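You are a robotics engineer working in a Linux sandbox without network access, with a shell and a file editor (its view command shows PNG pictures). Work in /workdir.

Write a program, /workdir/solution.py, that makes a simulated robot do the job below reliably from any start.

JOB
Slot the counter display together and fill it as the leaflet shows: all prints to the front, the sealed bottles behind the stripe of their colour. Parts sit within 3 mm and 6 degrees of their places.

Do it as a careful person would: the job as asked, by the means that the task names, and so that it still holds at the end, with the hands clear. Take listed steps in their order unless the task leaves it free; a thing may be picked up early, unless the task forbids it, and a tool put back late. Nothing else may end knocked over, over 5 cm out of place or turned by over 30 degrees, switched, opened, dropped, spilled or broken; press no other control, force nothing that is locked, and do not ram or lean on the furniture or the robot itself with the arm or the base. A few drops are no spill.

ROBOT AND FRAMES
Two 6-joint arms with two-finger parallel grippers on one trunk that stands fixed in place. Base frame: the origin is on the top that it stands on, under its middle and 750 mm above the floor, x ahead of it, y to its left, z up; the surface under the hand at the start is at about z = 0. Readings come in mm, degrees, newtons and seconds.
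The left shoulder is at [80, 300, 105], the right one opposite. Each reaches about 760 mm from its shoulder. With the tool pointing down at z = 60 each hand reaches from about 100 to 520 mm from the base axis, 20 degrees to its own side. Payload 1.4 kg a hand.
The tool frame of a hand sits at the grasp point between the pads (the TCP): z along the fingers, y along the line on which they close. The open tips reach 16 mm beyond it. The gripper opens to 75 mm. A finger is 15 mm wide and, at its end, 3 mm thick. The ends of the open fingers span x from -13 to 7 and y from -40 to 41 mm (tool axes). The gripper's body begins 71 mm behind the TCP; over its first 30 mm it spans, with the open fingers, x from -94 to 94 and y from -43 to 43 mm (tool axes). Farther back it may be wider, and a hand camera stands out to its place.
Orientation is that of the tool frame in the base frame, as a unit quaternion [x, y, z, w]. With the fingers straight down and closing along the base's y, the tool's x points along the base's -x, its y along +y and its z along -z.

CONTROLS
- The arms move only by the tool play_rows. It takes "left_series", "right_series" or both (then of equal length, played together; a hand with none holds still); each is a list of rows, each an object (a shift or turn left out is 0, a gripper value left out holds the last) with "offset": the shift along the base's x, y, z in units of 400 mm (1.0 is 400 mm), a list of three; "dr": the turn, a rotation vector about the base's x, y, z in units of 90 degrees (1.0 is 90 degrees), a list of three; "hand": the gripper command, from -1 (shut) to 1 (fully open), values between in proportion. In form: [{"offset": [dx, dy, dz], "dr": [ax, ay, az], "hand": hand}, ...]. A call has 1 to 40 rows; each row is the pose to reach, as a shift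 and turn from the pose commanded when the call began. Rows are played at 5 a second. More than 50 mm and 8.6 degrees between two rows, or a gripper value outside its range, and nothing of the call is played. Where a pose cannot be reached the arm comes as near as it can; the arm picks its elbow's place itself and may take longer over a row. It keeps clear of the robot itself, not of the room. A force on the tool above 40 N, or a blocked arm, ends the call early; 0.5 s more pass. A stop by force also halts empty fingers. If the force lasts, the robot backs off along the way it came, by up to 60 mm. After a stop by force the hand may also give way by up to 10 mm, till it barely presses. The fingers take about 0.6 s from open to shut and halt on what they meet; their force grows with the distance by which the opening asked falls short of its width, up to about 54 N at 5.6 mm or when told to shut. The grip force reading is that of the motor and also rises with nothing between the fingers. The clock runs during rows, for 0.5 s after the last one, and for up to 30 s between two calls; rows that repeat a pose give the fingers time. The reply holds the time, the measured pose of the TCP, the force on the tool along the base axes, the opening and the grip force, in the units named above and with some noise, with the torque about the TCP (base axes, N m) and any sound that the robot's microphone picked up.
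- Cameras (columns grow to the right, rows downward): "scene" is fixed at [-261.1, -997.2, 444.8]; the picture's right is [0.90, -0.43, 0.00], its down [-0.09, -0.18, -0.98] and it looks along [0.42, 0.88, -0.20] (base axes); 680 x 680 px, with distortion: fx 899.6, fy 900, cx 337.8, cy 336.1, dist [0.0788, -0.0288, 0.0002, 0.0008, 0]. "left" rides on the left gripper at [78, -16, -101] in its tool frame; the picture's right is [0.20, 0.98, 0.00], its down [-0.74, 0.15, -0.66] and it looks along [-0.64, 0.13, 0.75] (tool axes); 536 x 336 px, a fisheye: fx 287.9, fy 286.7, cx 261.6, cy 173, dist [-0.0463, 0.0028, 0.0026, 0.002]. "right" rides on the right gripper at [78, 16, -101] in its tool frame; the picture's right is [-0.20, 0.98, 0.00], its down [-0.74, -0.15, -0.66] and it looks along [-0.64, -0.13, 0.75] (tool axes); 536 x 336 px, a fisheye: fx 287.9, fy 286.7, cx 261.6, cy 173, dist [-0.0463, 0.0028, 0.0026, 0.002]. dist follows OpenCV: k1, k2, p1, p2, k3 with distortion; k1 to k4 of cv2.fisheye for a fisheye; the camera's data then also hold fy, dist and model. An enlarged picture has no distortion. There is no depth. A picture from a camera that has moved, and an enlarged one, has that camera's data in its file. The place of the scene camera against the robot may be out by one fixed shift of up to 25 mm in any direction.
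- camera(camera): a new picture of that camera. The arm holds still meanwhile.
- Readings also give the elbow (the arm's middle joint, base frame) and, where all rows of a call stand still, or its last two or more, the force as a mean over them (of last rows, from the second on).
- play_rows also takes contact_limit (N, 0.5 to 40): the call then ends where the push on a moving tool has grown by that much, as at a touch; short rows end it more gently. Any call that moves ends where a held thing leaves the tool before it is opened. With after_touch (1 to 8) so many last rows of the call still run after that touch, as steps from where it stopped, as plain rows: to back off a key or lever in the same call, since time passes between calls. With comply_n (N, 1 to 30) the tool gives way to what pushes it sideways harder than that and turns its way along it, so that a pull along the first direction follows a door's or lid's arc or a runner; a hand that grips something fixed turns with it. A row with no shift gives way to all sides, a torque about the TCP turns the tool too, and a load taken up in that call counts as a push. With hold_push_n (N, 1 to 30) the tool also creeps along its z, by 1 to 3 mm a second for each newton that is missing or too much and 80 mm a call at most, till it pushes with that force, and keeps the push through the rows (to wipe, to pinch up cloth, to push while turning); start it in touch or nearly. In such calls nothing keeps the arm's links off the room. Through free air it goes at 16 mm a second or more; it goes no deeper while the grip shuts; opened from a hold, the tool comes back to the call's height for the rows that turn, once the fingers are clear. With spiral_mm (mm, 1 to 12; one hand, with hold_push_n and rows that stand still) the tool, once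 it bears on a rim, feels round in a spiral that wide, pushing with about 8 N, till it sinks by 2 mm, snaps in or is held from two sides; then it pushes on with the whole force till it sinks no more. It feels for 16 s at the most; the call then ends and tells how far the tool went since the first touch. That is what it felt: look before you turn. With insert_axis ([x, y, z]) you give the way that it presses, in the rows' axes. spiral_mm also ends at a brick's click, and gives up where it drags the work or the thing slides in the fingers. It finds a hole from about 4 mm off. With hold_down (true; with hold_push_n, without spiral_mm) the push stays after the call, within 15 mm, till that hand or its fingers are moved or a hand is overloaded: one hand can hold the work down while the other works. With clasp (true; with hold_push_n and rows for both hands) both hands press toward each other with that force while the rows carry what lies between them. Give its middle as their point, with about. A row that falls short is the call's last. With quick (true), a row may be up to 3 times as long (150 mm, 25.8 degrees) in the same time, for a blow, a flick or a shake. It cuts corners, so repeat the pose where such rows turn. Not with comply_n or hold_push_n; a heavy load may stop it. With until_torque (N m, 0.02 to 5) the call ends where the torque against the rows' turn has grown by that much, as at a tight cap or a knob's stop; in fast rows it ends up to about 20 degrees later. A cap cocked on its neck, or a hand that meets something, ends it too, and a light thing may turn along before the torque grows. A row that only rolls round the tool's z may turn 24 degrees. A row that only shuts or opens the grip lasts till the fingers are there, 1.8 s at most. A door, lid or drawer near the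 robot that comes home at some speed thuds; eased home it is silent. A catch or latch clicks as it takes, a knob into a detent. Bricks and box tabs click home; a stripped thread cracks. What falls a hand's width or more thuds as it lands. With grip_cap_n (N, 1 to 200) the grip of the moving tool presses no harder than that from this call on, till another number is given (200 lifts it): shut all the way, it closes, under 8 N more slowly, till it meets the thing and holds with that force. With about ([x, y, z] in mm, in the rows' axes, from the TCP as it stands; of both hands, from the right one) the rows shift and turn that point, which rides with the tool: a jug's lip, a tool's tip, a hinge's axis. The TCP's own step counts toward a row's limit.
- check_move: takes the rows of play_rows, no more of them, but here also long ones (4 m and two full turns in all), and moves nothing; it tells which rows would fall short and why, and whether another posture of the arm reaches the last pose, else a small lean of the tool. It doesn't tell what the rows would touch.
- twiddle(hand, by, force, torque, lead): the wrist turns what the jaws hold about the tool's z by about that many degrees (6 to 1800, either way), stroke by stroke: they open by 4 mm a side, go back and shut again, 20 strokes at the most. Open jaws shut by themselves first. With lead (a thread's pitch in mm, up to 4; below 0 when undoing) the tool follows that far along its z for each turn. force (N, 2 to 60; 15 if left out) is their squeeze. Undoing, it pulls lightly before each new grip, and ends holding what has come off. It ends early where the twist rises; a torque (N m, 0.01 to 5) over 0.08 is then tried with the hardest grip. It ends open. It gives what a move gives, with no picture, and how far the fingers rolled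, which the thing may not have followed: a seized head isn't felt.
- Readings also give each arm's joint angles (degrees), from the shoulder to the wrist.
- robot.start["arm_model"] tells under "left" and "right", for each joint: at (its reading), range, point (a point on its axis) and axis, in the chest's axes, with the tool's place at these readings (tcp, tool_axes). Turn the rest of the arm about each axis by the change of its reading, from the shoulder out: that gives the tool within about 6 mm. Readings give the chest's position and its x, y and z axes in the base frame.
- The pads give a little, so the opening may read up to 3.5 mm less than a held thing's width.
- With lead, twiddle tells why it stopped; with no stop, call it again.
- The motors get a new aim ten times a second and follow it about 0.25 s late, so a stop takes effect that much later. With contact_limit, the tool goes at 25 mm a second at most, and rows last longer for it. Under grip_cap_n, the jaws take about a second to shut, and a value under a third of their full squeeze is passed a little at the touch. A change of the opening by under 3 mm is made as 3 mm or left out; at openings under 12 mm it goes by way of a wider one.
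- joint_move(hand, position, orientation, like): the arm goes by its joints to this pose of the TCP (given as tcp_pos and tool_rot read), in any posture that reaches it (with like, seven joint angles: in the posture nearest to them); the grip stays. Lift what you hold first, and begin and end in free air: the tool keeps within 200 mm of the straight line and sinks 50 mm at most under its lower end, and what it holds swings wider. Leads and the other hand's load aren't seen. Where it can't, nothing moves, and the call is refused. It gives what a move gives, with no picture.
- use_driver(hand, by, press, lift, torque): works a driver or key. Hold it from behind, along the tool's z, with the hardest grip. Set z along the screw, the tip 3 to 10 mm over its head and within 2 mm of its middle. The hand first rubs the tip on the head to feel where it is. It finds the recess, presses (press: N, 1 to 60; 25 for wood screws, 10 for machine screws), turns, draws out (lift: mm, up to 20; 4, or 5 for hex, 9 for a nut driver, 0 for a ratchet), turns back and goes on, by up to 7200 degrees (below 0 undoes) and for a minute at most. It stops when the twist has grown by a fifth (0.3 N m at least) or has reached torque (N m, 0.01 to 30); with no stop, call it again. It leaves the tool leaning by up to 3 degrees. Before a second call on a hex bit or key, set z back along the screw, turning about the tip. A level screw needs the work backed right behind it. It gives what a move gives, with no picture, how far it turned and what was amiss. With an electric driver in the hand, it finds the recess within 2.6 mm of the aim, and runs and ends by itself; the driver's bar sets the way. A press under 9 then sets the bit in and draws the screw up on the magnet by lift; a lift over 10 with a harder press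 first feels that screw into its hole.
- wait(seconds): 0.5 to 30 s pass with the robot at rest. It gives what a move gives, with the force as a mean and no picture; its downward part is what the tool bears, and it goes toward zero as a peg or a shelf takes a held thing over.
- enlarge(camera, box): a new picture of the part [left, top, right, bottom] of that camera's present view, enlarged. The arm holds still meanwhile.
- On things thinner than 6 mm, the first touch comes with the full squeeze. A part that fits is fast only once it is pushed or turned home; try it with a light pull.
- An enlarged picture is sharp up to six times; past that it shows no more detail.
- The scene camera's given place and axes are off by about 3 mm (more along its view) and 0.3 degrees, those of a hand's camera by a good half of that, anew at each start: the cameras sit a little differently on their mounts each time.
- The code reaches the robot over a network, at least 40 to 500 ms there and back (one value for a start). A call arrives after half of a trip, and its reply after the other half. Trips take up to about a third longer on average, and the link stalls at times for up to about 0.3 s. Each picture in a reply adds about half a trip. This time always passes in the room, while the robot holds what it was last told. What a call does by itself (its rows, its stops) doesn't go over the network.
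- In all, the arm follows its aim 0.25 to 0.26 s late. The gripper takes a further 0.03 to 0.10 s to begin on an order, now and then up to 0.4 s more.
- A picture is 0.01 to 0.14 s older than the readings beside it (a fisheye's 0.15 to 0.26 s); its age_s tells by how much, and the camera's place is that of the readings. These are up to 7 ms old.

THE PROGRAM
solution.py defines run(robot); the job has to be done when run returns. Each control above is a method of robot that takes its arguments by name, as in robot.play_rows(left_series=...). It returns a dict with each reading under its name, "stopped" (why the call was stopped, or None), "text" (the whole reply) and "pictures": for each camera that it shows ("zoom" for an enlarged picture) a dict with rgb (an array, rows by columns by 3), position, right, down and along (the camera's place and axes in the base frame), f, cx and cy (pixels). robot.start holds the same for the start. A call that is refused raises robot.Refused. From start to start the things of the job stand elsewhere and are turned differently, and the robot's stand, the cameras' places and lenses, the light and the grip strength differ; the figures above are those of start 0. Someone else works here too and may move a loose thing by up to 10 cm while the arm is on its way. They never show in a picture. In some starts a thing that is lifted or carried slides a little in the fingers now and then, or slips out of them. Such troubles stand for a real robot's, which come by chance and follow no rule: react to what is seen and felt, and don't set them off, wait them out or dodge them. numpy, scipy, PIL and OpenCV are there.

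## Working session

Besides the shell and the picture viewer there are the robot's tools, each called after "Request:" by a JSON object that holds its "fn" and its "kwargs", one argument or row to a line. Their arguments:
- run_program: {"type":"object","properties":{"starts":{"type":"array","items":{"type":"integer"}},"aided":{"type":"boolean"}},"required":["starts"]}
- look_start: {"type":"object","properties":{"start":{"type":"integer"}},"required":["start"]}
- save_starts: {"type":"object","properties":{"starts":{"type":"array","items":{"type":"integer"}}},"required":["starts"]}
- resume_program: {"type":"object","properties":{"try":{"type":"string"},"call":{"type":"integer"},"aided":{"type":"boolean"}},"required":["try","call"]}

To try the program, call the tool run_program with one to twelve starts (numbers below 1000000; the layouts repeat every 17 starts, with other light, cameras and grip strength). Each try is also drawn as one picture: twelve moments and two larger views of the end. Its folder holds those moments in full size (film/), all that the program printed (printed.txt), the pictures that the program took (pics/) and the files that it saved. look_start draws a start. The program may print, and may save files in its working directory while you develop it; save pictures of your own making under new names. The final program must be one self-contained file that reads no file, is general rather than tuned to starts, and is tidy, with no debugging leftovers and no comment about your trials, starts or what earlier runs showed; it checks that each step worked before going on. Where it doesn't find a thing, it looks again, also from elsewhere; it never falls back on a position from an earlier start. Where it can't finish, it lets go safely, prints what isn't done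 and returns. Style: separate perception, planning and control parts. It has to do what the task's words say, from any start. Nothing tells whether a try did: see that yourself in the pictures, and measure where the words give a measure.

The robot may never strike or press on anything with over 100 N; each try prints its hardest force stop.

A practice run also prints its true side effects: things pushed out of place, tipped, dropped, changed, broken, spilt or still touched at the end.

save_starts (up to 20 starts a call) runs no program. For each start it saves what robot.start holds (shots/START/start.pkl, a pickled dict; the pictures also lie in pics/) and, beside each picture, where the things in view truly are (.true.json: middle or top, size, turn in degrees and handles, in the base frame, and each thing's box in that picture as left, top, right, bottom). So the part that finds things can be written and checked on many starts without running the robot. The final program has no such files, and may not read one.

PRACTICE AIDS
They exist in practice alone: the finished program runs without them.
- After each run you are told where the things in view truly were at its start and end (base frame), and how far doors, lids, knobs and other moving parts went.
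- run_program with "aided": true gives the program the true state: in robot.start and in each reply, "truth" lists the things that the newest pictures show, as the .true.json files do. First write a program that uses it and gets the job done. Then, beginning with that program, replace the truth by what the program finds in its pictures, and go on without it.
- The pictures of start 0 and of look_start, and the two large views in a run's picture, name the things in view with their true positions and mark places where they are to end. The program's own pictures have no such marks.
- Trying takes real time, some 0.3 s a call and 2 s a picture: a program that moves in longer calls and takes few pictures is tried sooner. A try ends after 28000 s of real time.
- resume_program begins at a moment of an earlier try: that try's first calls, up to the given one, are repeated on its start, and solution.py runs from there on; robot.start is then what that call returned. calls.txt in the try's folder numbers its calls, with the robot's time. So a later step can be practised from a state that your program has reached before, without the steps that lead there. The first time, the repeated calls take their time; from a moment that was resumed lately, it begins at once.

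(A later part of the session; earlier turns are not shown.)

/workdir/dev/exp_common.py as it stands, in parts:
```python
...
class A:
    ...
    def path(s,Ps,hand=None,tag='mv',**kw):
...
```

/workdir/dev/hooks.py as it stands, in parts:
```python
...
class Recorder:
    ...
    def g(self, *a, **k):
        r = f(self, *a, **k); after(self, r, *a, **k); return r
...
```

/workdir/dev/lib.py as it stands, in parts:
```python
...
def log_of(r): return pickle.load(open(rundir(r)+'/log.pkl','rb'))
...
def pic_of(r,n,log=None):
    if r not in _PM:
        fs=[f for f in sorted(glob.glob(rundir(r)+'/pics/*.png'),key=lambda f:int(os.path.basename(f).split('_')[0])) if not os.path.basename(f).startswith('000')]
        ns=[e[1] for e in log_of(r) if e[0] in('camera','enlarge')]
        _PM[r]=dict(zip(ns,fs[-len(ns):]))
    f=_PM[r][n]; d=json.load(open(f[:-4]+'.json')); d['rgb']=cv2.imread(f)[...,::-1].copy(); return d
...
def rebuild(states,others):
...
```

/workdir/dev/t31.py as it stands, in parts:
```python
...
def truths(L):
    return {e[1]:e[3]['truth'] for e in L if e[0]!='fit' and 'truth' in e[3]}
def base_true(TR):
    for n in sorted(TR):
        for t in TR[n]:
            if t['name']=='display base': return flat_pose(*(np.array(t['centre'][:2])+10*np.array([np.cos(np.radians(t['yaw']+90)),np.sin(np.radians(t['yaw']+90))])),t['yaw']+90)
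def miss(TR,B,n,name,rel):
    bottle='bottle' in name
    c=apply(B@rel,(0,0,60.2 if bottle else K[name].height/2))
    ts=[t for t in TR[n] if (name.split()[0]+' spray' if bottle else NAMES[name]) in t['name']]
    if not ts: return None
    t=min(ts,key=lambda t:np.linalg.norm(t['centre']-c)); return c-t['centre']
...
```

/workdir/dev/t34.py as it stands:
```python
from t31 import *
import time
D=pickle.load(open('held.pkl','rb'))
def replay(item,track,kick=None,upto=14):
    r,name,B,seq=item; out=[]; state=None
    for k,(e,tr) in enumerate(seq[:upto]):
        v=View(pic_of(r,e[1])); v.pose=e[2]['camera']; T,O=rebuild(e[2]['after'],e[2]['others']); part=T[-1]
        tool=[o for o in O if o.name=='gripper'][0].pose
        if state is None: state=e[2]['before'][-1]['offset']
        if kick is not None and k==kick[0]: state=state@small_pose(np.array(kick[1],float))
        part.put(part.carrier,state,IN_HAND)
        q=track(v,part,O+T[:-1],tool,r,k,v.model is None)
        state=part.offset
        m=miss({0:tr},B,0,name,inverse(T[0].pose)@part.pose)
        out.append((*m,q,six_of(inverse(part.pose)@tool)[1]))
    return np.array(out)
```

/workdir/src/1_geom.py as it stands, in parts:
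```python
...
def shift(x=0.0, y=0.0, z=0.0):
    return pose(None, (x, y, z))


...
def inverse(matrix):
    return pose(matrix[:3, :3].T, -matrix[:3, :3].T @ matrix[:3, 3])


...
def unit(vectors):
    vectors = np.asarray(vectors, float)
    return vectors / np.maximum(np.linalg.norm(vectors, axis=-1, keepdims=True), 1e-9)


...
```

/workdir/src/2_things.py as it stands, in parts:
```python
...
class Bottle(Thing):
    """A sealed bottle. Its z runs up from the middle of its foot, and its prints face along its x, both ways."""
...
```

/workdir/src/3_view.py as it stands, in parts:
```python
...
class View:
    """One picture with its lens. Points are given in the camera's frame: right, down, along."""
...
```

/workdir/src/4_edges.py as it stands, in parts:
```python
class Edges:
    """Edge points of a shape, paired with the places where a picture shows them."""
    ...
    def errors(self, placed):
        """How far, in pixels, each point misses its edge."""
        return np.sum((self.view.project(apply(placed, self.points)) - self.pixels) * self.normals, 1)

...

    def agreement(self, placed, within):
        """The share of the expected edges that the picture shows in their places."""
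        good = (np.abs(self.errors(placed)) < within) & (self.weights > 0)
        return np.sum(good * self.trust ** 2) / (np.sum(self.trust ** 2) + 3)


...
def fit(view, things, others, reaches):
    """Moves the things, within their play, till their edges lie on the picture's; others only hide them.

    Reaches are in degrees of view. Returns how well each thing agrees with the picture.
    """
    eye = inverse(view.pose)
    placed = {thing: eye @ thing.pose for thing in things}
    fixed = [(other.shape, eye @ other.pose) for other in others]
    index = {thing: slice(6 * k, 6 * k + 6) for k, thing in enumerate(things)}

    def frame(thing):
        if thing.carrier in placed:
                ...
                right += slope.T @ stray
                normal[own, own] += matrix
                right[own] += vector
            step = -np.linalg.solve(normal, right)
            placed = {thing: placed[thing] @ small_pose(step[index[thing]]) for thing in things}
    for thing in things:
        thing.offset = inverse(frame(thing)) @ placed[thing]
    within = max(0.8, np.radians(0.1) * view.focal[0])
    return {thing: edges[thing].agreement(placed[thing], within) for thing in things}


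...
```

```bash
cd /workdir && cat dev/hooks.py dev/lib.py dev/rep.py dev/t35.py; ls runs | tail -30; ls dev bak
```

```text
# ---------------- development hooks (not part of the final program) ----------------
import pickle, traceback, time as _time, base64, os
np.set_printoptions(precision=1, suppress=True, linewidth=200)
LOG = []
RESUME = globals().get('RESUME'); STOP = globals().get('STOP')
class Recorder:
    def __init__(s, robot, first=0):
        s._r = robot; s.start = robot.start; s.Refused = robot.Refused; s.n = first; s.last = robot.start
        LOG.append(('start', s.n, {}, s._strip(robot.start)))
    def _strip(s, r):
        r = dict(r); r['pictures'] = {k: {a: b for a, b in v.items() if a != 'rgb'} for k, v in r.get('pictures', {}).items()}; return r
    def truth(s, things):
        things = things.get('things', things) if isinstance(things, dict) else things
        try:
            line = '; '.join('%s %s y%s t%s' % (_ab(t['name']), ','.join('%g' % v for v in t.get('centre', ())), t.get('yaw'), t.get('tilt')) for t in things)
        except Exception: line = str(things)[:300]
        _tr.write('%d %s\n' % (s.n, line)); _tr.flush()
    def __getattr__(s, name):
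        def call(**kw):
            s.n += 1
            r = getattr(s._r, name)(**kw)
            for p in r.get('pictures', {}).values(): p['call'] = s.n
            LOG.append((name, s.n, kw, s._strip(r)))
            if 'time_s' in r: s.last = r
            if r.get('stopped'): say('  STOPPED', s.n, r['stopped'], r['text'][:200])
            if 'truth' in r: s.truth(r['truth'])
            for k in r:
                if 'reach' in k or 'sound' in k or 'slip' in k: say('  NOTE', s.n, k, r[k])
            return r
        return call
_out = open('trace.txt', 'w'); _tr = open('truth.txt', 'w')
def say(*a):
    print(*a, file=_out); _out.flush()
_view_init = View.__init__
def _vi(s, picture):
    _view_init(s, picture); s.call = picture.get('call', 0)
View.__init__ = _vi
def _state(t):
    return dict(name=t.name, pose=t.pose, home=t.home, offset=t.offset, play=t.play, carrier=None if t.carrier is None else t.carrier.name,
                opening=2 * (np.abs(t.shape.solids[1].corners[:, 1]).max() - 27.5) if t.name == 'gripper' else None)
_fit = fit
def _ab(n): return ''.join(w[0] for w in n.split()) if ' ' in n else n
def fit(view, things, others, reaches):
    before = [_state(t) for t in things]
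    q = _fit(view, things, others, reaches)
    LOG.append(('fit', view.call, dict(camera=view.pose, before=before, after=[_state(t) for t in things], others=[_state(t) for t in others], reaches=reaches), {t.name: v for t, v in q.items()}))
    if not _quiet: say('  fit', view.call, things[0].name, six_of(things[0].pose), ' '.join('%s %.2f' % (_ab(t.name), v) for t, v in q.items()))
    return q
def _wrap(cls, name, after):
    f = getattr(cls, name, None)
    if f is None: return
    def g(self, *a, **k):
        r = f(self, *a, **k); after(self, r, *a, **k); return r
    setattr(cls, name, g)
def _watched(job, r, arm, part, *a, **k):
    P = job.place_of(part); holder = job.right if part.carrier is job.right.camera else job.left
    say('    at', (apply(P, part.foot) - part.foot).ravel(), 'rot', six_of(P)[3:], 'hand', six_of(inverse(part.pose) @ holder.tool @ pose(np.diag([-1., 1, -1]))), 'F', np.array(ROBOT.last[holder.side + '_contact_force']))
_wrap(Job, 'watch', _watched)
_best_of = Scene.best_of
def best_of(sc, view, part, guesses, play, *a):
    global _quiet; _quiet = True
    r = _best_of(sc, view, part, guesses, play, *a); _quiet = False
    say('  best_of', view.call, _ab(part.name), len(guesses), '%.2f' % r, six_of(inverse(part.seat) @ part.offset) if part.carrier is sc.base else six_of(inverse(guesses[0]) @ part.offset)); return r
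Scene.best_of = best_of; _quiet = False
_wrap(Scene, 'note_lean', lambda sc, r, *a: say('  LEAN', r))
_wrap(Scene, 'note_stripes', lambda sc, r, *a: say('  stripes', r, sc.stripes))
_wrap(Scene, 'find', lambda sc, r, view, root: say('  FIND', root.name, r, six_of(root.pose)))
_search = search
def search(*a):
    r = _search(*a); say('    search', six_of(r[0]), '%.2f' % r[1]); return r
_pass_gate = Job.pass_gate
def pass_gate(job, arm, part, over, inside, within):
    n = ROBOT.n; _pass_gate(job, arm, part, over, inside, within); say('  GATE', _ab(part.name), '%.0f' % (inside[2, 3] + 10), 'calls', ROBOT.n - n)
Job.pass_gate = pass_gate
_wrap(Arm, 'move', lambda arm, r, *g, **k: say('  move', ROBOT.n, arm.side[0], arm.tool[:3, 3].round(), 'miss', difference(arm.tool, g[-1]), 'dq', (arm.angles - arm.wanted).round(1), 'sag', arm.sag))
_wrap(Arm, 'grip', lambda arm, r, *g, **k: say('  grip', ROBOT.n, arm.side[0], arm.opening, np.array(ROBOT.last[arm.side + '_contact_force'])))
_wrap(Job, 'calibrate', lambda job, r, arm, *g, **k: say('  calibrated', arm.kinematics.errors, six_of(job.base.pose), six_of(job.rack.pose)))
_wrap(Scene, 'note_bottles', lambda sc, r, *a: say('  bottles', [(b.kind, b.pose[:2, 3].round().tolist()) for b in sc.bottles if b.carrier is None]))
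_read_print = read_print
def read_print(view, bottle, others):
    r = _read_print(view, bottle, others); say('    print %.1f doubt %.2f yaw %.1f' % (*r, yaw_of(bottle.pose) + r[0])); return r
_spot = spot_bottles
def spot_bottles(*a):
    r = _spot(*a); say('    spots', ' '.join('%s%.2f(%d,%d)' % (k[0], s, x, y) for s, k, x, y in r[:9])); return r
def _seats(job):
    pass
def _things(job):
    return [job.base, job.rack, job.left.camera, job.right.camera] + job.scene.parts()
def _save(job, k):
    T = _things(job)
    d = dict(white=job.scene.white, stripes=job.scene.stripes, loads=[a.load and T.index(a.load) for a in (job.left, job.right)], step=k, call=ROBOT.n, start=START, bottles=[b.kind for b in job.scene.bottles],
             things=[(None if t.carrier is None else T.index(t.carrier), {a: b for a, b in vars(t).items() if a not in ('shape', 'carrier')}) for t in T],
             arms=[dict({a: b for a, b in vars(arm).items() if isinstance(b, (np.ndarray, float, list))}, errors=arm.kinematics.errors) for arm in (job.left, job.right)],
             job={a: b for a, b in vars(job).items() if isinstance(b, (np.ndarray, float, int))})
    pickle.dump(d, open('ck%d.pkl' % k, 'wb'))
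def _load(job, d, reply):
    job.scene.bottles[:] = [Bottle(c) for c in d['bottles']]
    T = _things(job)
    for t, (c, v) in zip(T, d['things']):
        vars(t).update({a: b for a, b in v.items() if a in ('home', 'offset', 'play') or t in job.scene.bottles}); t.carrier = None if c is None else T[c]
    for arm, v in zip((job.left, job.right), d['arms']):
        v = dict(v); v.setdefault('tip', np.eye(4)); arm.kinematics.set_errors(v.pop('errors')); vars(arm).update(v); arm.take(reply)
    for arm in (job.left, job.right):
        arm.load = ([t for t in T if t.carrier is arm.camera] + [None])[0]
        if arm.load is not None and arm.taken_at is None: arm.load_opening = arm.opening; arm.taken_at = arm.tool
    job.scene.stripes = d.get('stripes', {})
    vars(job).update(d['job']); job.scene.white = d.get('white', np.array([160., 165, 160]))
_steps = Job.steps
def _dev_steps(job):
    steps = _steps(job); first = 0
    if RESUME:
        _load(job, CK, NOW); first = CK['step'] + 1
    def wrapped(k, name, step):
        def f():
            say('STEP', k, name, 'call', ROBOT.n, 't', ROBOT.last['time_s'])
            try: step()
            except Trouble as e: say('  TROUBLE', ROBOT.n, repr(e)); raise
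            except Exception: say(traceback.format_exc()); raise
            _save(job, k); _seats(job)
        return f
    return [(name, wrapped(k, name, step)) for k, (name, step) in enumerate(steps)][first:STOP]
Job.steps = _dev_steps
_run = run
def run(robot):
    global ROBOT, START, CK, NOW
    ROBOT = Recorder(robot); NOW = START = robot.start
    if RESUME:
        CK = pickle.loads(base64.b64decode(RESUME)); START = CK['start']; ROBOT.start = dict(START, pictures={k: dict(v, rgb=v['rgb'] if v['rgb'] is not None else np.zeros(v['size'], np.uint8)) for k, v in START['pictures'].items()}); ROBOT.n = CK['call']
    START = dict(START, pictures={k: dict(v, rgb=None, size=v['rgb'].shape if v['rgb'] is not None else v['size']) for k, v in START['pictures'].items() if k != 'scene'})
    try: _run(ROBOT)
    except Exception: print(traceback.format_exc()[-600:])
    say('END call', ROBOT.n, 't', ROBOT.last['time_s'], 'cpu', _time.process_time())
    pickle.dump(LOG, open('log.pkl', 'wb'))
import glob,os,sys,json,pickle
def load_src(g, upto='9'):
    for f in sorted(glob.glob('/workdir/src/*.py')):
        if os.path.basename(f)[0]<=upto: exec(compile(open(f).read(),f,'exec'),g)
load_src(globals())
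sys.path.append('/workdir'); from mont import mont
np.set_printoptions(precision=2,suppress=True,linewidth=200)
def rundir(r): return sorted(glob.glob(f'/workdir/runs/{r}'))[-1]
def log_of(r): return pickle.load(open(rundir(r)+'/log.pkl','rb'))
_PM={}
def pic_of(r,n,log=None):
    if r not in _PM:
        fs=[f for f in sorted(glob.glob(rundir(r)+'/pics/*.png'),key=lambda f:int(os.path.basename(f).split('_')[0])) if not os.path.basename(f).startswith('000')]
        ns=[e[1] for e in log_of(r) if e[0] in('camera','enlarge')]
        _PM[r]=dict(zip(ns,fs[-len(ns):]))
    f=_PM[r][n]; d=json.load(open(f[:-4]+'.json')); d['rgb']=cv2.imread(f)[...,::-1].copy(); return d
def bright(v,sc=1):
    im=np.clip(255*(v.rgb[...,::-1]/255)**.7,0,255).astype(np.uint8)
    return cv2.resize(im,None,fx=sc,fy=sc,interpolation=cv2.INTER_CUBIC)
def dots(im,px,col,sc=1,r=4):
    for a,c in zip(px,col if isinstance(col,list) else [col]*len(px)):
        if np.all(np.abs(a)<5000): cv2.circle(im,tuple(((a+.5)*sc*4-2).astype(int)),r,c,-1,cv2.LINE_AA,2)
_S={}
def shape_of(s):
    if not _S:
        _S.update({k:b.shape for k,b in kit().items()}); _S['base']=base_shape(); _S['rack']=rack_shape()
    if s['name']=='gripper': return gripper_shape(s['opening'])
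    if s['name'] not in _S: _S[s['name']]=Bottle(s['name'].split()[0]).shape
    return _S[s['name']]
def rebuild(states,others):
    T={}
    for s in states:
        t=Thing(s['name'],shape_of(s)); t.home,t.offset,t.play=s['home'],s['offset'],s['play']; T[s['name']+str(len(T))]=(t,s)
    for t,s in T.values():
        if s['carrier']:
            c=[u for u,q in T.values() if q['name']==s['carrier']]
            if c: t.carrier=c[0]
            else: t.carrier=Thing(s['carrier'],None); t.carrier.offset=s['pose']@inverse(s['offset'])
    O=[]
    for s in others:
        t=Thing(s['name'],shape_of(s)); t.offset=s['pose']; O.append(t)
    return [t for t,s in T.values()],O
def overlay(v,things,others,sc=1):
    im=bright(v,sc); eye=inverse(v.pose); P={t:eye@t.pose for t in things+others}; scn=[(t.shape,P[t]) for t in things+others]
    for t in things:
        e=Edges(v,t.shape,P[t],scn,max(2,np.radians(.25)*v.focal[0])); er=e.errors(eye@t.pose); w=max(0.8,np.radians(.1)*v.focal[0])
        dots(im,v.project(apply(eye@t.pose,e.points)),[(0,255,0) if abs(a)<w and b>0 else (0,0,255) for a,b in zip(er,e.weights)],sc,int(3+sc))
    return im
def fit_at(r,n,which='after',log=None):
    e=[e for e in (log or log_of(r)) if e[0]=='fit' and e[1]==n]; e=e[-1] if which=='after' else e[0]
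    v=View(pic_of(r,n)); v.pose=e[2]['camera']; return (v,*rebuild(e[2][which],e[2]['others']),e)
def plot(curves,xl,yl,title='',size=260,grid=.5):
    im=np.full((size,size,3),255,np.uint8); f=lambda x,y:np.c_[(np.array(x)-xl[0])/(xl[1]-xl[0])*size,(yl[1]-np.array(y))/(yl[1]-yl[0])*size].round().astype(np.int32)
    for g in np.arange(-100,100)*grid:
        for p in (f([g,g],yl),f(xl,[g,g])): cv2.polylines(im,[p],False,(150,)*3 if g==0 else (225,)*3)
    for (x,y),c in zip(curves,[(200,0,0),(0,0,200),(0,140,0),(0,140,200),(160,0,160),(0,0,0)]*9):
        p=f(x,y); cv2.polylines(im,[p],False,c,1,cv2.LINE_AA)
        for a in p: cv2.circle(im,tuple(a),2,c,-1)
    cv2.putText(im,title,(5,15),0,.5,(0,0,0)); cv2.rectangle(im,(0,0),(size-1,size-1),(0,0,0)); return im
if __name__=='__main__':
    r=sys.argv[1]; sc=float(sys.argv[2]); L=log_of(r); ims=[]
    for n in sys.argv[3:]:
        v,T,O,e=fit_at(r,int(n),log=L); im=overlay(v,T,O,sc); cv2.putText(im,n,(5,18),0,.6,(0,255,255),2); ims.append(im)
    mont('/workdir/v/a.png',ims,min(len(ims),max(1,int(1700//ims[0].shape[1]))),ims[0].shape[1])
import sys,glob,re,os,json
# one short report per try
for d in sorted(glob.glob('/workdir/runs/%s_start*'%sys.argv[1]),key=lambda d:int(d.split('start')[-1])):
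    if not os.path.exists(d+'/trace.txt'): print(d,'no trace'); continue
    T=open(d+'/trace.txt').read().split('\n')
    g=[l.split()[1:] for l in T if l.startswith('  GATE')]
    ev=[l.strip()[:150] for l in T if re.search('TROUBLE|STOPPED|NOTE|Error|FIND .* False|stripes False',l)]
    print(os.path.basename(d),[l for l in T if l.startswith('END')],'| long gates',' '.join('%s%s:%s'%(a[0],a[1],a[3]) for a in g if int(a[3])>22),'| lean',[l.split()[1] for l in T if 'LEAN' in l],'| finds',sum(l.startswith('  bottles') for l in T))
    for e in ev[:8]: print('    ',e)
exec(open('t34.py').read())
import lib
MINPTS=int(sys.argv[2]) if len(sys.argv)>2 else 2
src=open('/workdir/src/1_geom.py').read().replace('count = max(2, round','count = max(%d, round'%MINPTS); g={}; exec(src,g); Shape.__init__=g['Shape'].__init__
lib._S.clear(); lib._S.update({k:b.shape for k,b in kit().items()}); Shape.__init__=_init if '_init' in globals() else Shape.__init__
exec(open('/workdir/src/1_geom.py').read(),g); Shape.__init__=g['Shape'].__init__; lib._S['base']=base_shape(); lib._S['rack']=rack_shape()
PADS={}
def flat(part,tool,pads):
    plane=tool@small_pose(pads)@pose(np.diag([-1.,1,-1])); six=six_of(inverse(plane)@part.pose)
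    return inverse(part.carrier.pose)@plane@pose(turn(Y*six[4]),(six[0],0,six[2]))
def off_plane(part,tool):
    M=inverse(tool)@part.pose; n=M[:3,1]
    return np.array([0,M[:3,3]@n,0,np.degrees(n[2]),0,-np.degrees(n[0])])
def old(v,part,others,tool,r,k,close):
    return fit(v,[part],others,FINE if close else COARSE)[part]
def make(play,wide,multi,margin=0.03):
    def track(v,part,others,tool,r,k,close):
        P=PADS.setdefault(r,[]); pads=np.median(P,0) if P else np.zeros(6)
        loose=np.array([1,1 if len(P)>2 else 4,1,1 if len(P)>2 else 2.5,1,1 if len(P)>2 else 2.5])
        home=flat(part,tool,pads); fits=[]
        part.put(part.carrier,home,np.array(play)*loose); q=fit(v,[part],others,FINE if close else COARSE)[part]; fits.append((q+margin,part.offset))
        if wide is not None and close:
            for s in multi:
                part.put(part.carrier,home@shift(s[0],0,s[1]),np.array(wide)*loose); q=fit(v,[part],others,COARSE)[part]; fits.append((q,part.offset))
        q,part.offset=max(fits,key=lambda f:f[0])
        if close and q>0.6 and k<4: P.append(off_plane(part,tool))
        return q
    return track
V={'old':old,'a':make((1,.1,1,.2,.7,.2),None,()),'b':make((3,.1,3,.2,1.5,.2),None,()),'c':make((1,.1,1,.2,.7,.2),(5,.1,5,.2,2,.2),[(0,0)]),
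   'd':make((1,.1,1,.2,.7,.2),(4,.1,4,.2,2,.2),[(0,0),(3,-5),(-3,5)])}
t0=time.time(); E=[]
for i,item in enumerate(D):
    if item[0][9:] not in ('7','8','9','0'): continue
    o=replay(item,V[sys.argv[1]],upto=10); E.append(o[1:])
    bad=np.abs(o[1:,:3]).max()>2.2
    if bad or i in (41,46,43,53,59): print(i,item[0][9:],item[1],' '.join('(%.0f %.0f %.0f|%.2f)'%tuple(a[:4]) for a in o))
E=np.vstack(E); print(sys.argv[1:],'rms',np.sqrt((E[:,:3]**2).mean(0)),'over 2.2:',(np.abs(E[:,:3]).max(1)>2.2).sum(),'of',len(E),'t',round(time.time()-t0))
011_start2
012_start0
012_start2
013_start0
013_start1
013_start3
013_start4
014_start0
014_start1
014_start8
015_start15
015_start5
015_start8
016_start1
017_start1
018_start1
019_start1
020_start1
021_start0
021_start10
021_start11
021_start12
021_start2
021_start3
021_start4
021_start5
021_start6
021_start7
021_start8
021_start9
bak:
src_013
src_019
src_020

dev:
ba.py
baseP.pkl
baseT.pkl
basefit.py
e1.py
e2.py
e3.py
e4.py
e5.py
e6.py
e7.py
e8.py
ev.py
exp1.py
exp_common.py
held.pkl
hooks.py
jumps.py
kfit.py
kfit2.py
kin0.py
lib.py
p1_geom.py
p3_view.py
p4_edges.py
rackP.pkl
rackfit.py
reach.py
rep.py
t1.py
t10.py
t11.py
t12.py
t13.py
t14.py
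t15.py
t16.py
t17.py
t18.py
t19.py
t2.py
t20.py
t21.py
t22.py
t23.py
t24.py
t25.py
t3.py
t30.py
t31.py
t32.py
t33.py
t34.py
t35.py
t4.py
t5.py
t6.py
t7.py
t8.py
t9.py
```

```bash
cd /workdir && ls runs/021_start3 | head -40; ls runs/021_start3/film; cat dev/t34.py; cat dev/t31.py dev/t32.py dev/ev.py; python3 dev/rep.py 021
```

```text
calls.txt
ck0.pkl
ck1.pkl
ck10.pkl
ck11.pkl
ck12.pkl
ck13.pkl
ck14.pkl
ck15.pkl
ck2.pkl
ck3.pkl
ck4.pkl
ck5.pkl
ck6.pkl
ck7.pkl
ck8.pkl
ck9.pkl
film
film.png
log.pkl
pics
printed.txt
solution.py
trace.txt
truth.txt
00_0s.png
01_41s.png
02_75s.png
03_102s.png
04_134s.png
05_172s.png
06_232s.png
07_287s.png
08_358s.png
09_443s.png
10_584s.png
11_721s.png
from t31 import *
import time
D=pickle.load(open('held.pkl','rb'))
def replay(item,track,kick=None,upto=14):
    r,name,B,seq=item; out=[]; state=None
    for k,(e,tr) in enumerate(seq[:upto]):
        v=View(pic_of(r,e[1])); v.pose=e[2]['camera']; T,O=rebuild(e[2]['after'],e[2]['others']); part=T[-1]
        tool=[o for o in O if o.name=='gripper'][0].pose
        if state is None: state=e[2]['before'][-1]['offset']
        if kick is not None and k==kick[0]: state=state@small_pose(np.array(kick[1],float))
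        part.put(part.carrier,state,IN_HAND)
        q=track(v,part,O+T[:-1],tool,r,k,v.model is None)
        state=part.offset
        m=miss({0:tr},B,0,name,inverse(T[0].pose)@part.pose)
        out.append((*m,q,six_of(inverse(part.pose)@tool)[1]))
    return np.array(out)
# in-hand estimate against truth
from lib import *
K=kit()
NAMES={'left side board':'sloped side','right side board':'sloped side','long divider':'long div','left short divider':'short div','right short divider':'short div','front board':'front board','sign':'sign','price ticket':'ticket'}
def truths(L):
    return {e[1]:e[3]['truth'] for e in L if e[0]!='fit' and 'truth' in e[3]}
def base_true(TR):
    for n in sorted(TR):
        for t in TR[n]:
            if t['name']=='display base': return flat_pose(*(np.array(t['centre'][:2])+10*np.array([np.cos(np.radians(t['yaw']+90)),np.sin(np.radians(t['yaw']+90))])),t['yaw']+90)
def miss(TR,B,n,name,rel):
    bottle='bottle' in name
    c=apply(B@rel,(0,0,60.2 if bottle else K[name].height/2))
    ts=[t for t in TR[n] if (name.split()[0]+' spray' if bottle else NAMES[name]) in t['name']]
    if not ts: return None
    t=min(ts,key=lambda t:np.linalg.norm(t['centre']-c)); return c-t['centre']
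if __name__=='__main__':
  for d in sorted(glob.glob('/workdir/runs/%s_start*'%sys.argv[1]),key=lambda d:int(d.split('start')[-1])):
    r=os.path.basename(d); L=log_of(r); TR=truths(L); B=base_true(TR); rows={}; k=0; last=None
    for e in L:
        if e[0]!='fit' or e[2]['after'][0]['name']!='base' or e[2]['after'][-1]['carrier']!='camera': continue
        a=e[2]['after']; m=miss(TR,B,e[1],a[-1]['name'],inverse(a[0]['pose'])@a[-1]['pose'])
        if a[-1]['name']!=last: k+=1; last=a[-1]['name']
        if m is not None: rows.setdefault((k,last),[]).append(m)
    print(r[4:],' '.join('%s(%.1f %.1f %.1f)'%(''.join(w[0] for w in n.split()),*np.median(v[:6],0)) for (k,n),v in rows.items()))
# true centre of the held thing in the read tool frame, per call
from lib import *
r=sys.argv[1]; a,b=int(sys.argv[2]),int(sys.argv[3]); side=sys.argv[4] if len(sys.argv)>4 else 'left'
for name,n,kw,rep in log_of(r):
    if name!='play_rows' or not a<=n<=b: continue
    T=pose(Rotation.from_quat(rep[side+'_tool_rot']).as_matrix(),rep[side+'_tcp_pos'])
    t=min((t for t in rep['truth'] if t.get('yaw') is not None),key=lambda t:np.linalg.norm(apply(inverse(T),t['centre'])-(0,0,20)))
    print(n,t['name'],t['centre'],t['tilt'],apply(inverse(T),t['centre']).round(1),rep[side+'_opening'],rep[side+'_grasp_force'],rep[side+'_contact_force'])
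# truth changes per call: ev.py RUN first last [filter]
import sys,pickle,glob,numpy as np
r=sys.argv[1]; a,b=int(sys.argv[2]),int(sys.argv[3]); flt=sys.argv[4] if len(sys.argv)>4 else ''
L=pickle.load(open(glob.glob('/workdir/runs/'+r)[-1]+'/log.pkl','rb'))
ab=lambda n:''.join(w[0] for w in n.split())
S=[]
for name,n,kw,rep in L:
    if name=='fit' or 'truth' not in rep: continue
    out=[]; used=set()
    for t in rep['truth']:
        if 'centre' not in t or t.get('yaw') is None: continue
        c=np.array(t['centre']); cand=[(np.linalg.norm(s['c']-c),i) for i,s in enumerate(S) if s['name']==t['name'] and i not in used]
        same=sum(u['name']==t['name'] for u in rep['truth'])
        have=sum(s['name']==t['name'] for s in S)
        if not cand or (have<same and min(cand)[0]>5):
            S.append(dict(name=t['name'],c=c,y=t['yaw'],t=t['tilt'])); used.add(len(S)-1); continue
        # exact matches of other entries come first
        others=[np.array(u['centre']) for u in rep['truth'] if u['name']==t['name'] and u is not t]
        cand=[(d+(1000 if d>3 and any(np.linalg.norm(S[i]['c']-o)<3 for o in others) else 0),i) for d,i in cand]
        d,i=min(cand); s=S[i]; used.add(i)
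        if np.any(s['c']!=c) or s['y']!=t['yaw'] or s['t']!=t['tilt']:
            if flt in t['name']: out.append('%s%d %s y%g t%g'%(ab(t['name']),i,','.join('%g'%v for v in c),t['yaw'],t['tilt']))
            s.update(c=c,y=t['yaw'],t=t['tilt'])
    if a<=n<=b and out: print(n,name[:4],'open',rep.get('left_opening'),'|','; '.join(out))
021_start0 ['END call 555 t 825.5 cpu 145.862386598'] | long gates rsb40:25 | lean ['7.5', '-6.5', '9.0', '-6.0', '9.0', '-5.5'] | finds 1
     TROUBLE 431 Moved('the base is not where it was')
     FIND base False [293.  241.1   0.5  -0.3  -0.4  -0.3]
021_start2 ['END call 1330 t 2158.8 cpu 497.396194108'] | long gates sign47:132 | lean [] | finds 1
     TROUBLE 682 Trouble('it does not enter its slot')
     TROUBLE 946 Trouble('it does not enter its slot')
     TROUBLE 1321 Trouble('it does not enter its slot')
021_start3 ['END call 541 t 721.3 cpu 129.828714817'] | long gates  | lean ['8.0', '-6.0', '6.0', '-5.5'] | finds 1
021_start4 ['END call 458 t 601.5 cpu 123.720514887'] | long gates lsb40:51 | lean [] | finds 1
     TROUBLE 428 Moved('the base is not where it was')
     FIND base False [298.7 282.8  -0.   -0.1   0.3   0.4]
     TROUBLE 435 Moved('the base is not where it was')
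     FIND base False [299.7 283.   -1.1  -0.4  -0.    0.2]
     TROUBLE 442 Moved('the base is not where it was')
021_start5 ['END call 510 t 817.7 cpu 130.694532325'] | long gates  | lean ['7.5', '-7.5', '6.5', '-11.0', '6.5', '-8.0'] | finds 1
     TROUBLE 484 Trouble('it leans')
     TROUBLE 496 Trouble('the fingers missed it')
     TROUBLE 508 Trouble('the fingers missed it')
021_start6 ['END call 545 t 866.4 cpu 132.25228565'] | long gates  | lean ['7.5', '-11.5', '9.0', '-9.0', '4.5', '-9.5'] | finds 1
     TROUBLE 519 Trouble('it leans')
     TROUBLE 531 Trouble('the fingers missed it')
     TROUBLE 543 Trouble('the fingers missed it')
021_start7 ['END call 830 t 1169.5 cpu 158.520574041'] | long gates  | lean ['7.0', '-9.0', '9.0', '-8.5', '7.0', '-11.0'] | finds 1
     TROUBLE 291 Trouble('it does not enter its slot')
     TROUBLE 386 Trouble('it does not sit in its place')
     TROUBLE 804 Trouble('it leans')
     TROUBLE 816 Trouble('the fingers missed it')
     TROUBLE 828 Trouble('the fingers missed it')
021_start8 ['END call 620 t 919.2 cpu 148.989299352'] | long gates lsd25:71 | lean ['9.5', '9.0', '-10.5', '4.0', '-9.0', '7.0'] | finds 1
     TROUBLE 594 Trouble('it leans')
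     TROUBLE 606 Trouble('the fingers missed it')
     TROUBLE 618 Trouble('the fingers missed it')
021_start9 ['END call 549 t 697.4 cpu 130.099077453'] | long gates  | lean ['6.5', '-11.0', '9.0', '-5.5'] | finds 1
021_start10 ['END call 582 t 809.7 cpu 160.904533146'] | long gates  | lean ['7.0', '-8.0', '9.0', '-7.5', '6.0', '-6.0', '7.0', '-5.0'] | finds 1
     TROUBLE 24 Moved('the rack is not where it was')
     TROUBLE 37 Moved('the rack is not where it was')
     TROUBLE 536 Trouble('it leans')
     TROUBLE 548 Trouble('the fingers missed it')
021_start11 ['END call 614 t 865.0 cpu 151.002064104'] | long gates sign47:32 | lean ['7.5', '-10.0', '4.5', '-11.5', '6.5', '-11.5'] | finds 1
     TROUBLE 588 Trouble('it leans')
     TROUBLE 600 Trouble('the fingers missed it')
     TROUBLE 612 Trouble('the fingers missed it')
021_start12 ['END call 63 t 112.5 cpu 29.658046496'] | long gates  | lean [] | finds 0
     TROUBLE 32 Trouble('the fingers missed it')
     TROUBLE 50 Trouble('the fingers missed it')
     TROUBLE 61 Moved('the rack is not where it was')
```

View /workdir/start0/pics/000_scene.png

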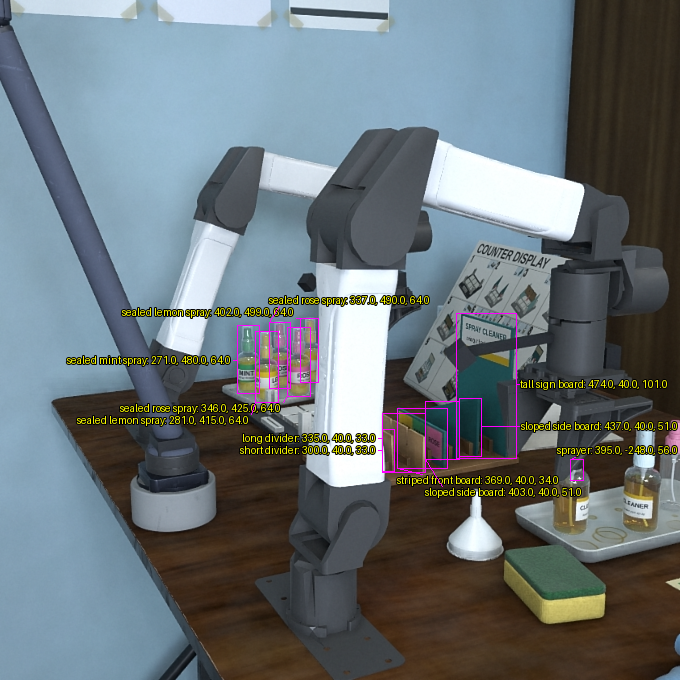

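```bash
cd /workdir && cp -r dev bak/dev_020 2>/dev/null; python3 - <<'E'
import re
def sub(f,a,b):
    s=open(f).read(); assert s.count(a)==1,(f,a,s.count(a)); open(f,'w').write(s.replace(a,b))
f='src/4_edges.py'
sub(f,'''    def agreement(self, placed, within):
        """The share of the expected edges that the picture shows in their places."""
        good = (np.abs(self.errors(placed)) < within) & (self.weights > 0)
        return np.sum(good * self.trust ** 2) / (np.sum(self.trust ** 2) + 3)
''','''    def tally(self, placed, within):
        """How much of the expected edges the picture shows in their places, and how much was expected."""
        good = (np.abs(self.errors(placed)) < within) & (self.weights > 0)
        return np.sum(good * self.trust ** 2), np.sum(self.trust ** 2)
''')
sub(f,"Reaches are in degrees of view. Returns how well each thing agrees with the picture.","Reaches are in degrees of view. Returns the agreement: the share of their edges that the picture shows in place.")
sub(f,'''    return {thing: edges[thing].agreement(placed[thing], within) for thing in things}
''','''    good, expected = np.sum([edges[thing].tally(placed[thing], within) for thing in things], axis=0)
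    return good / (expected + 3)
''')
E
cat > dev/t36.py <<'E'
# bottle in-hand fits against truth, for variants of the model
from t31 import *
items=[]
for d in sorted(glob.glob('/workdir/runs/021_start*')):
    r=os.path.basename(d); L=log_of(r); TR=truths(L); B=base_true(TR); cur=None
    for e in L:
        if e[0]!='fit' or e[2]['after'][0]['name']!='base' or e[2]['after'][-1]['carrier']!='camera': continue
        n=e[2]['after'][-1]['name']
        if 'bottle' not in n: cur=None; continue
        if cur is None or cur[1]!=n or e[1]-cur[3][-1][0][1]>12: cur=(r,n,B,[]); items.append(cur)
        cur[3].append((e,TR[e[1]]))
pickle.dump(items,open('bheld.pkl','wb')); print(len(items),[len(i[3]) for i in items])
for r,n,B,seq in items[::3]:
    out=[]
    for e,tr in seq[:9]:
        a=e[2]['after']; m=miss({0:tr},B,0,n,inverse(a[0]['pose'])@a[-1]['pose']); out.append('(%.1f %.1f %.1f)'%tuple(m) if m is not None else '-')
    b=seq[0][0][2]['before']; m=miss({0:seq[0][1]},B,0,n,inverse(seq[0][0][2]['after'][0]['pose'])@b[-1]['pose'])
    print(r[9:],n[:4],'pre',m.round(1) if m is not None else None,' '.join(out))
print([t for t in seq[0][1] if 'spray' in t['name']][0])
E
cd dev && OMP_NUM_THREADS=1 python3 t36.py
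```

```text
65 [6, 7, 6, 7, 6, 9, 6, 6, 6, 6, 7, 6, 10, 6, 7, 7, 6, 7, 6, 7, 6, 7, 7, 8, 7, 6, 6, 7, 8, 9, 8, 8, 7, 7, 6, 6, 6, 6, 6, 6, 6, 6, 7, 6, 6, 7, 6, 7, 7, 9, 6, 8, 6, 6, 7, 6, 6, 6, 9, 7, 6, 6, 7, 8, 7]
0 rose pre [ 1.3  0.7 -3.7] (2.6 -0.7 -3.6) (1.9 0.3 -3.1) (2.2 0.3 -2.8) (2.2 0.5 -2.7) (2.8 0.6 -3.3) (2.0 -0.1 -3.3)
0 rose pre [ 5.3 -0.7 -4.4] (5.8 -0.6 -4.3) (2.7 0.1 -4.9) (2.8 0.3 -4.7) (2.9 0.5 -4.2) (2.8 -0.2 -3.9) (2.4 0.6 -3.6) (2.7 0.5 -4.2)
10 rose pre [ 1.4 -1.3 -2. ] (0.9 -1.0 -2.1) (1.9 -0.1 -0.9) (2.1 0.3 -1.3) (2.3 0.1 -1.2) (2.8 0.1 -0.1) (1.8 0.2 -1.2)
10 rose pre [ 3.2 -0.7 -4.5] (3.5 -1.0 -4.4) (1.4 0.1 -2.3) (1.2 -0.1 -3.0) (1.7 0.2 -2.8) (1.8 -0.1 -3.0) (2.0 0.5 -2.6)
11 rose pre [ 2.9 -2.7 -3.6] (2.0 -0.9 -3.8) (1.3 1.5 -2.4) (1.4 1.8 -1.2) (1.2 1.4 -1.8) (1.7 0.9 -1.0) (1.6 1.1 -1.0) (1.5 1.2 -0.8) (1.5 1.3 -0.8) (2.2 1.2 -0.9)
11 rose pre [ 1.6 -1.8 -2.4] (0.4 -1.2 -2.6) (1.0 0.6 -1.5) (0.8 0.6 -1.5) (1.6 0.3 -1.5) (1.6 0.7 -1.4) (1.6 0.1 -1.5) (1.1 -0.0 -0.8)
2 rose pre [ 2.6  0.3 -5.6] (3.1 -0.3 -5.4) (3.0 1.5 -3.0) (3.9 1.7 -2.3) (3.7 1.9 -1.8) (3.5 1.5 -2.5) (3.1 1.4 -2.9)
2 rose pre [ 4.  -0.3 -2.8] (4.7 -0.3 -2.6) (2.0 -0.1 -3.3) (1.9 1.1 -2.5) (1.4 1.2 -2.6) (1.7 0.6 -3.7) (2.0 0.3 -3.2) (2.4 0.5 -3.9)
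3 rose pre [ 3.8 -0.1 -4.6] (2.8 -0.4 -4.7) (1.3 0.9 -2.8) (1.8 1.5 -1.9) (1.7 1.3 -2.4) (2.2 0.8 -2.5) (1.3 1.5 -1.7) (2.1 1.2 -3.3)
3 rose pre [ 4.8 -1.9 -4. ] (3.6 -1.6 -4.2) (2.0 0.3 -3.1) (2.2 0.6 -3.3) (2.4 0.1 -3.1) (2.0 0.8 -3.4) (1.8 0.6 -3.0) (1.9 0.3 -2.8)
4 rose pre [ 1.8 -0.2 -5.9] (2.9 -0.4 -5.8) (2.9 0.5 -5.8) (3.0 0.9 -5.6) (3.3 1.0 -5.0) (3.2 0.4 -4.8) (4.1 0.6 -5.2) (4.0 0.5 -5.6) (4.2 0.6 -4.8)
4 rose pre [ 5.6 -3.5 -6.6] (5.9 -1.4 -6.5) (3.2 0.6 -5.8) (3.1 1.3 -6.0) (3.6 0.8 -6.1) (4.5 0.7 -5.1) (3.9 0.8 -5.0) (3.5 0.9 -5.1)
5 mint pre [ 4.3 -2.  -5.3] (4.1 -1.3 -5.3) (3.0 -0.2 -6.0) (3.1 -0.3 -5.4) (2.6 -0.5 -5.8) (2.2 0.1 -5.6) (3.3 0.9 -6.4)
5 mint pre [ 3.6 -2.8 -4.7] (3.6 -1.7 -4.8) (2.1 0.2 -4.3) (1.9 0.4 -4.5) (2.4 0.7 -4.8) (2.7 0.1 -4.1) (2.6 0.3 -3.7)
6 mint pre [ 1.2  0.8 -3.3] (1.6 -0.9 -3.1) (1.0 -0.7 -3.0) (1.6 -0.3 -4.7) (2.0 0.5 -4.4) (1.7 0.0 -3.9) (1.6 0.5 -4.2) (1.9 1.3 -5.1)
6 mint pre [ 1.9 -1.1 -3. ] (2.2 -0.2 -3.0) (1.9 -0.0 -2.4) (2.0 0.3 -2.4) (2.2 0.6 -3.0) (2.1 0.4 -2.2) (2.0 0.7 -2.1) (1.5 0.2 -2.1)
7 mint pre [ 1.3 -0.6 -3. ] (1.5 -0.8 -3.0) (0.6 -0.0 -2.3) (1.3 -0.4 -2.9) (1.0 0.2 -2.5) (1.7 -0.1 -2.6) (1.7 0.4 -3.2) (1.8 0.9 -2.7)
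7 mint pre [-1.  -3.2 -4. ] (3.0 -2.1 -3.7) (2.9 -0.8 -4.9) (1.5 -0.4 -2.0) (1.4 -0.8 -2.2) (1.6 -0.6 -2.0) (1.5 0.6 -2.2) (1.1 -0.1 -1.8) (1.7 0.0 -1.4)
8 mint pre [ 3.4 -0.8 -3.5] (2.4 -1.2 -3.6) (1.7 -0.6 -3.6) (2.3 -0.9 -3.9) (1.9 -0.4 -2.7) (2.8 0.0 -3.8) (3.2 -0.0 -3.9) (2.7 1.6 -4.3)
8 mint pre [ 2.2 -0.6 -2.3] (2.0 -0.3 -2.3) (0.7 0.4 -1.5) (0.7 0.6 -1.4) (1.3 0.2 -2.1) (0.7 0.4 -2.0) (1.1 -0.3 -1.5)
9 mint pre [ 1.9 -0.8 -3.6] (2.3 -0.7 -3.5) (2.4 0.1 -3.8) (2.3 -0.4 -3.3) (2.6 -0.0 -3.6) (2.4 0.3 -3.8) (3.6 0.6 -3.3)
9 mint pre [ 2.8 -0.7 -2.6] (2.7 -0.8 -2.6) (1.6 -1.1 -2.3) (1.2 -1.0 -1.7) (0.7 -0.1 -1.5) (1.1 0.2 -1.9) (1.1 0.1 -1.5) (1.2 0.3 -1.6) (1.2 0.5 -0.9)
{'name': 'sealed lemon spray', 'centre': [398.0, 468.0, 64.0], 'size': [39.0, 39.0, 120.0], 'yaw': 0.0, 'tilt': 0, 'foot_top_z': [4.0, 125.0]}
```

```bash
cd /workdir/dev && cat > t37.py <<'E'
# residual of each ring and flank of the bottle model at the true pose
from t31 import *
D=pickle.load(open('bheld.pkl','rb')); R={}
for r,n,B,seq in D:
    for e,tr in seq[1:5]:
        v=View(pic_of(r,e[1])); v.pose=e[2]['camera']; T,O=rebuild(e[2]['after'],e[2]['others']); part=T[-1]
        m=miss({0:tr},B,0,n,inverse(T[0].pose)@part.pose)
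        if m is None: continue
        eye=inverse(v.pose); est=eye@part.pose; true=eye@shift(*-m)@part.pose
        scn=[(t.shape,eye@t.pose) for t in T[:-1]+O]
        E=Edges(v,part.shape,est,scn+[(part.shape,est)],max(2,np.radians(.3)*v.focal[0]))
        er=E.errors(true); rad=np.hypot(*E.points[:,:2].T); out=unit(E.points*(1,1,0))
        P=E.points
        E.points=P+0.1*out; dr=(E.errors(true)-er)/0.1
        E.points=P+0.1*Z; dz=(E.errors(true)-er)/0.1
        for k in range(len(P)):
            if E.weights[k]<0.1: continue
            ring=[i for i,g in enumerate(part.shape.rings) if abs(g[1]-P[k,2])<1e-6 and abs(g[0]-rad[k])<1e-6]
            key=('ring',ring[0]) if ring else ('flank',[i for i,g in enumerate(part.shape.flanks) if abs(g[0]-rad[k])<1e-6 and g[1][0]<=P[k,2]<g[1][1]][0])
            R.setdefault(key,[]).append((er[k],dr[k],dz[k],['lemon','mint','rose'].index(n.split()[0]),int(r[9:])))
pickle.dump(R,open('bres.pkl','wb'))
S=Bottle('mint').shape
for key in sorted(R):
    A=np.array(R[key]); spec=(S.rings if key[0]=='ring' else S.flanks)[key[1]]
    def sol(A):
        if len(A)<20: return np.full(2,np.nan)
        if key[0]=='flank': return np.array([np.median(-A[:,0]/A[:,1]),0])
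        return np.array([0,np.median(-A[:,0]/A[:,2])])
    both=least_squares(lambda x:A[:,0]+A[:,1:3]@x,[0,0],loss='soft_l1').x
    print(key,spec[:2],len(A),'dr,dz',sol(A),'both',both,'kinds',*[sol(A[A[:,3]==k]).sum().round(2) for k in range(3)],'| runs',np.array([sol(A[A[:,4]==k]).sum() for k in np.unique(A[:,4])]).round(1))
E
OMP_NUM_THREADS=1 python3 t37.py; python3 lib.py 021_start4 2 $(python3 -c "
import pickle
D=pickle.load(open('bheld.pkl','rb'))
print(*[i[3][2][0][1] for i in D if i[0]=='021_start4'][:3])")
```

```text
('flank', 0) (19.7, (45, 53)) 1466 dr,dz [0.07 0.  ] both [   0.47 -256.82] kinds 0.04 0.13 0.01 | runs [-0.   0.   0.1  0.1 -0.1  0.   0.2  0.1  0.   0.   0.1]
('flank', 1) (19.7, (26, 43)) 3617 dr,dz [0.01 0.  ] both [   0.36 -268.87] kinds 0.03 0.04 -0.01 | runs [-0.   0.   0.1  0.1  0.  -0.   0.1 -0.   0.  -0.1  0.1]
('flank', 2) (10.7, (80, 92)) 648 dr,dz [-0.03  0.  ] both [   0.05 -188.26] kinds -0.02 0.1 -0.22 | runs [ 0.   0.  -0.1  0.6 -0.5 -0.5 -0.  -0.1  0.2 -0.3 -0.2]
('flank', 3) (6.9, (102, 115)) 607 dr,dz [-0.24  0.  ] both [   0.09 -209.94] kinds -0.5 -0.61 0.09 | runs [-0.5  0.2 -0.4 -1.2 -0.4  0.1 -0.   0.  -0.4 -0.4  nan]
('ring', 0) (19.7, 21.5) 4272 dr,dz [0.   1.45] both [-0.19  0.92] kinds 1.99 0.99 1.59 | runs [1.6 2.  1.3 1.3 2.  2.6 0.1 1.1 1.  2.8 1.1]
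('ring', 1) (19.7, 24.7) 4448 dr,dz [0.   1.55] both [-0.6  -0.24] kinds 2.21 0.94 1.77 | runs [1.5 2.7 1.6 1.2 2.2 3.  0.2 1.5 0.8 3.1 1.2]
('ring', 2) (19.7, 43.9) 4660 dr,dz [0.   1.09] both [-0.47 -0.18] kinds 1.79 0.6 1.04 | runs [ 0.9  1.8  1.1  0.5  1.3  2.4 -0.   1.2  0.5  2.4  1.1]
('ring', 3) (19.7, 53.5) 4605 dr,dz [0.   0.75] both [-0.5  -0.48] kinds 1.41 0.13 0.88 | runs [ 0.5  1.5  0.6  0.1  1.   2.1 -0.2  1.2  0.2  1.9  0.6]
('ring', 4) (9.2, 75.7) 67 dr,dz [ 0.   -1.38] both [-1.7  -3.46] kinds nan -1.42 nan | runs [-1.2 -1.4  nan  nan]
('ring', 5) (6.55, 115.9) 126 dr,dz [ 0.   -0.39] both [-0.21  0.15] kinds -0.39 nan -0.4 | runs [ nan  0.1  nan  nan  nan  nan  0.3 -1. ]
```

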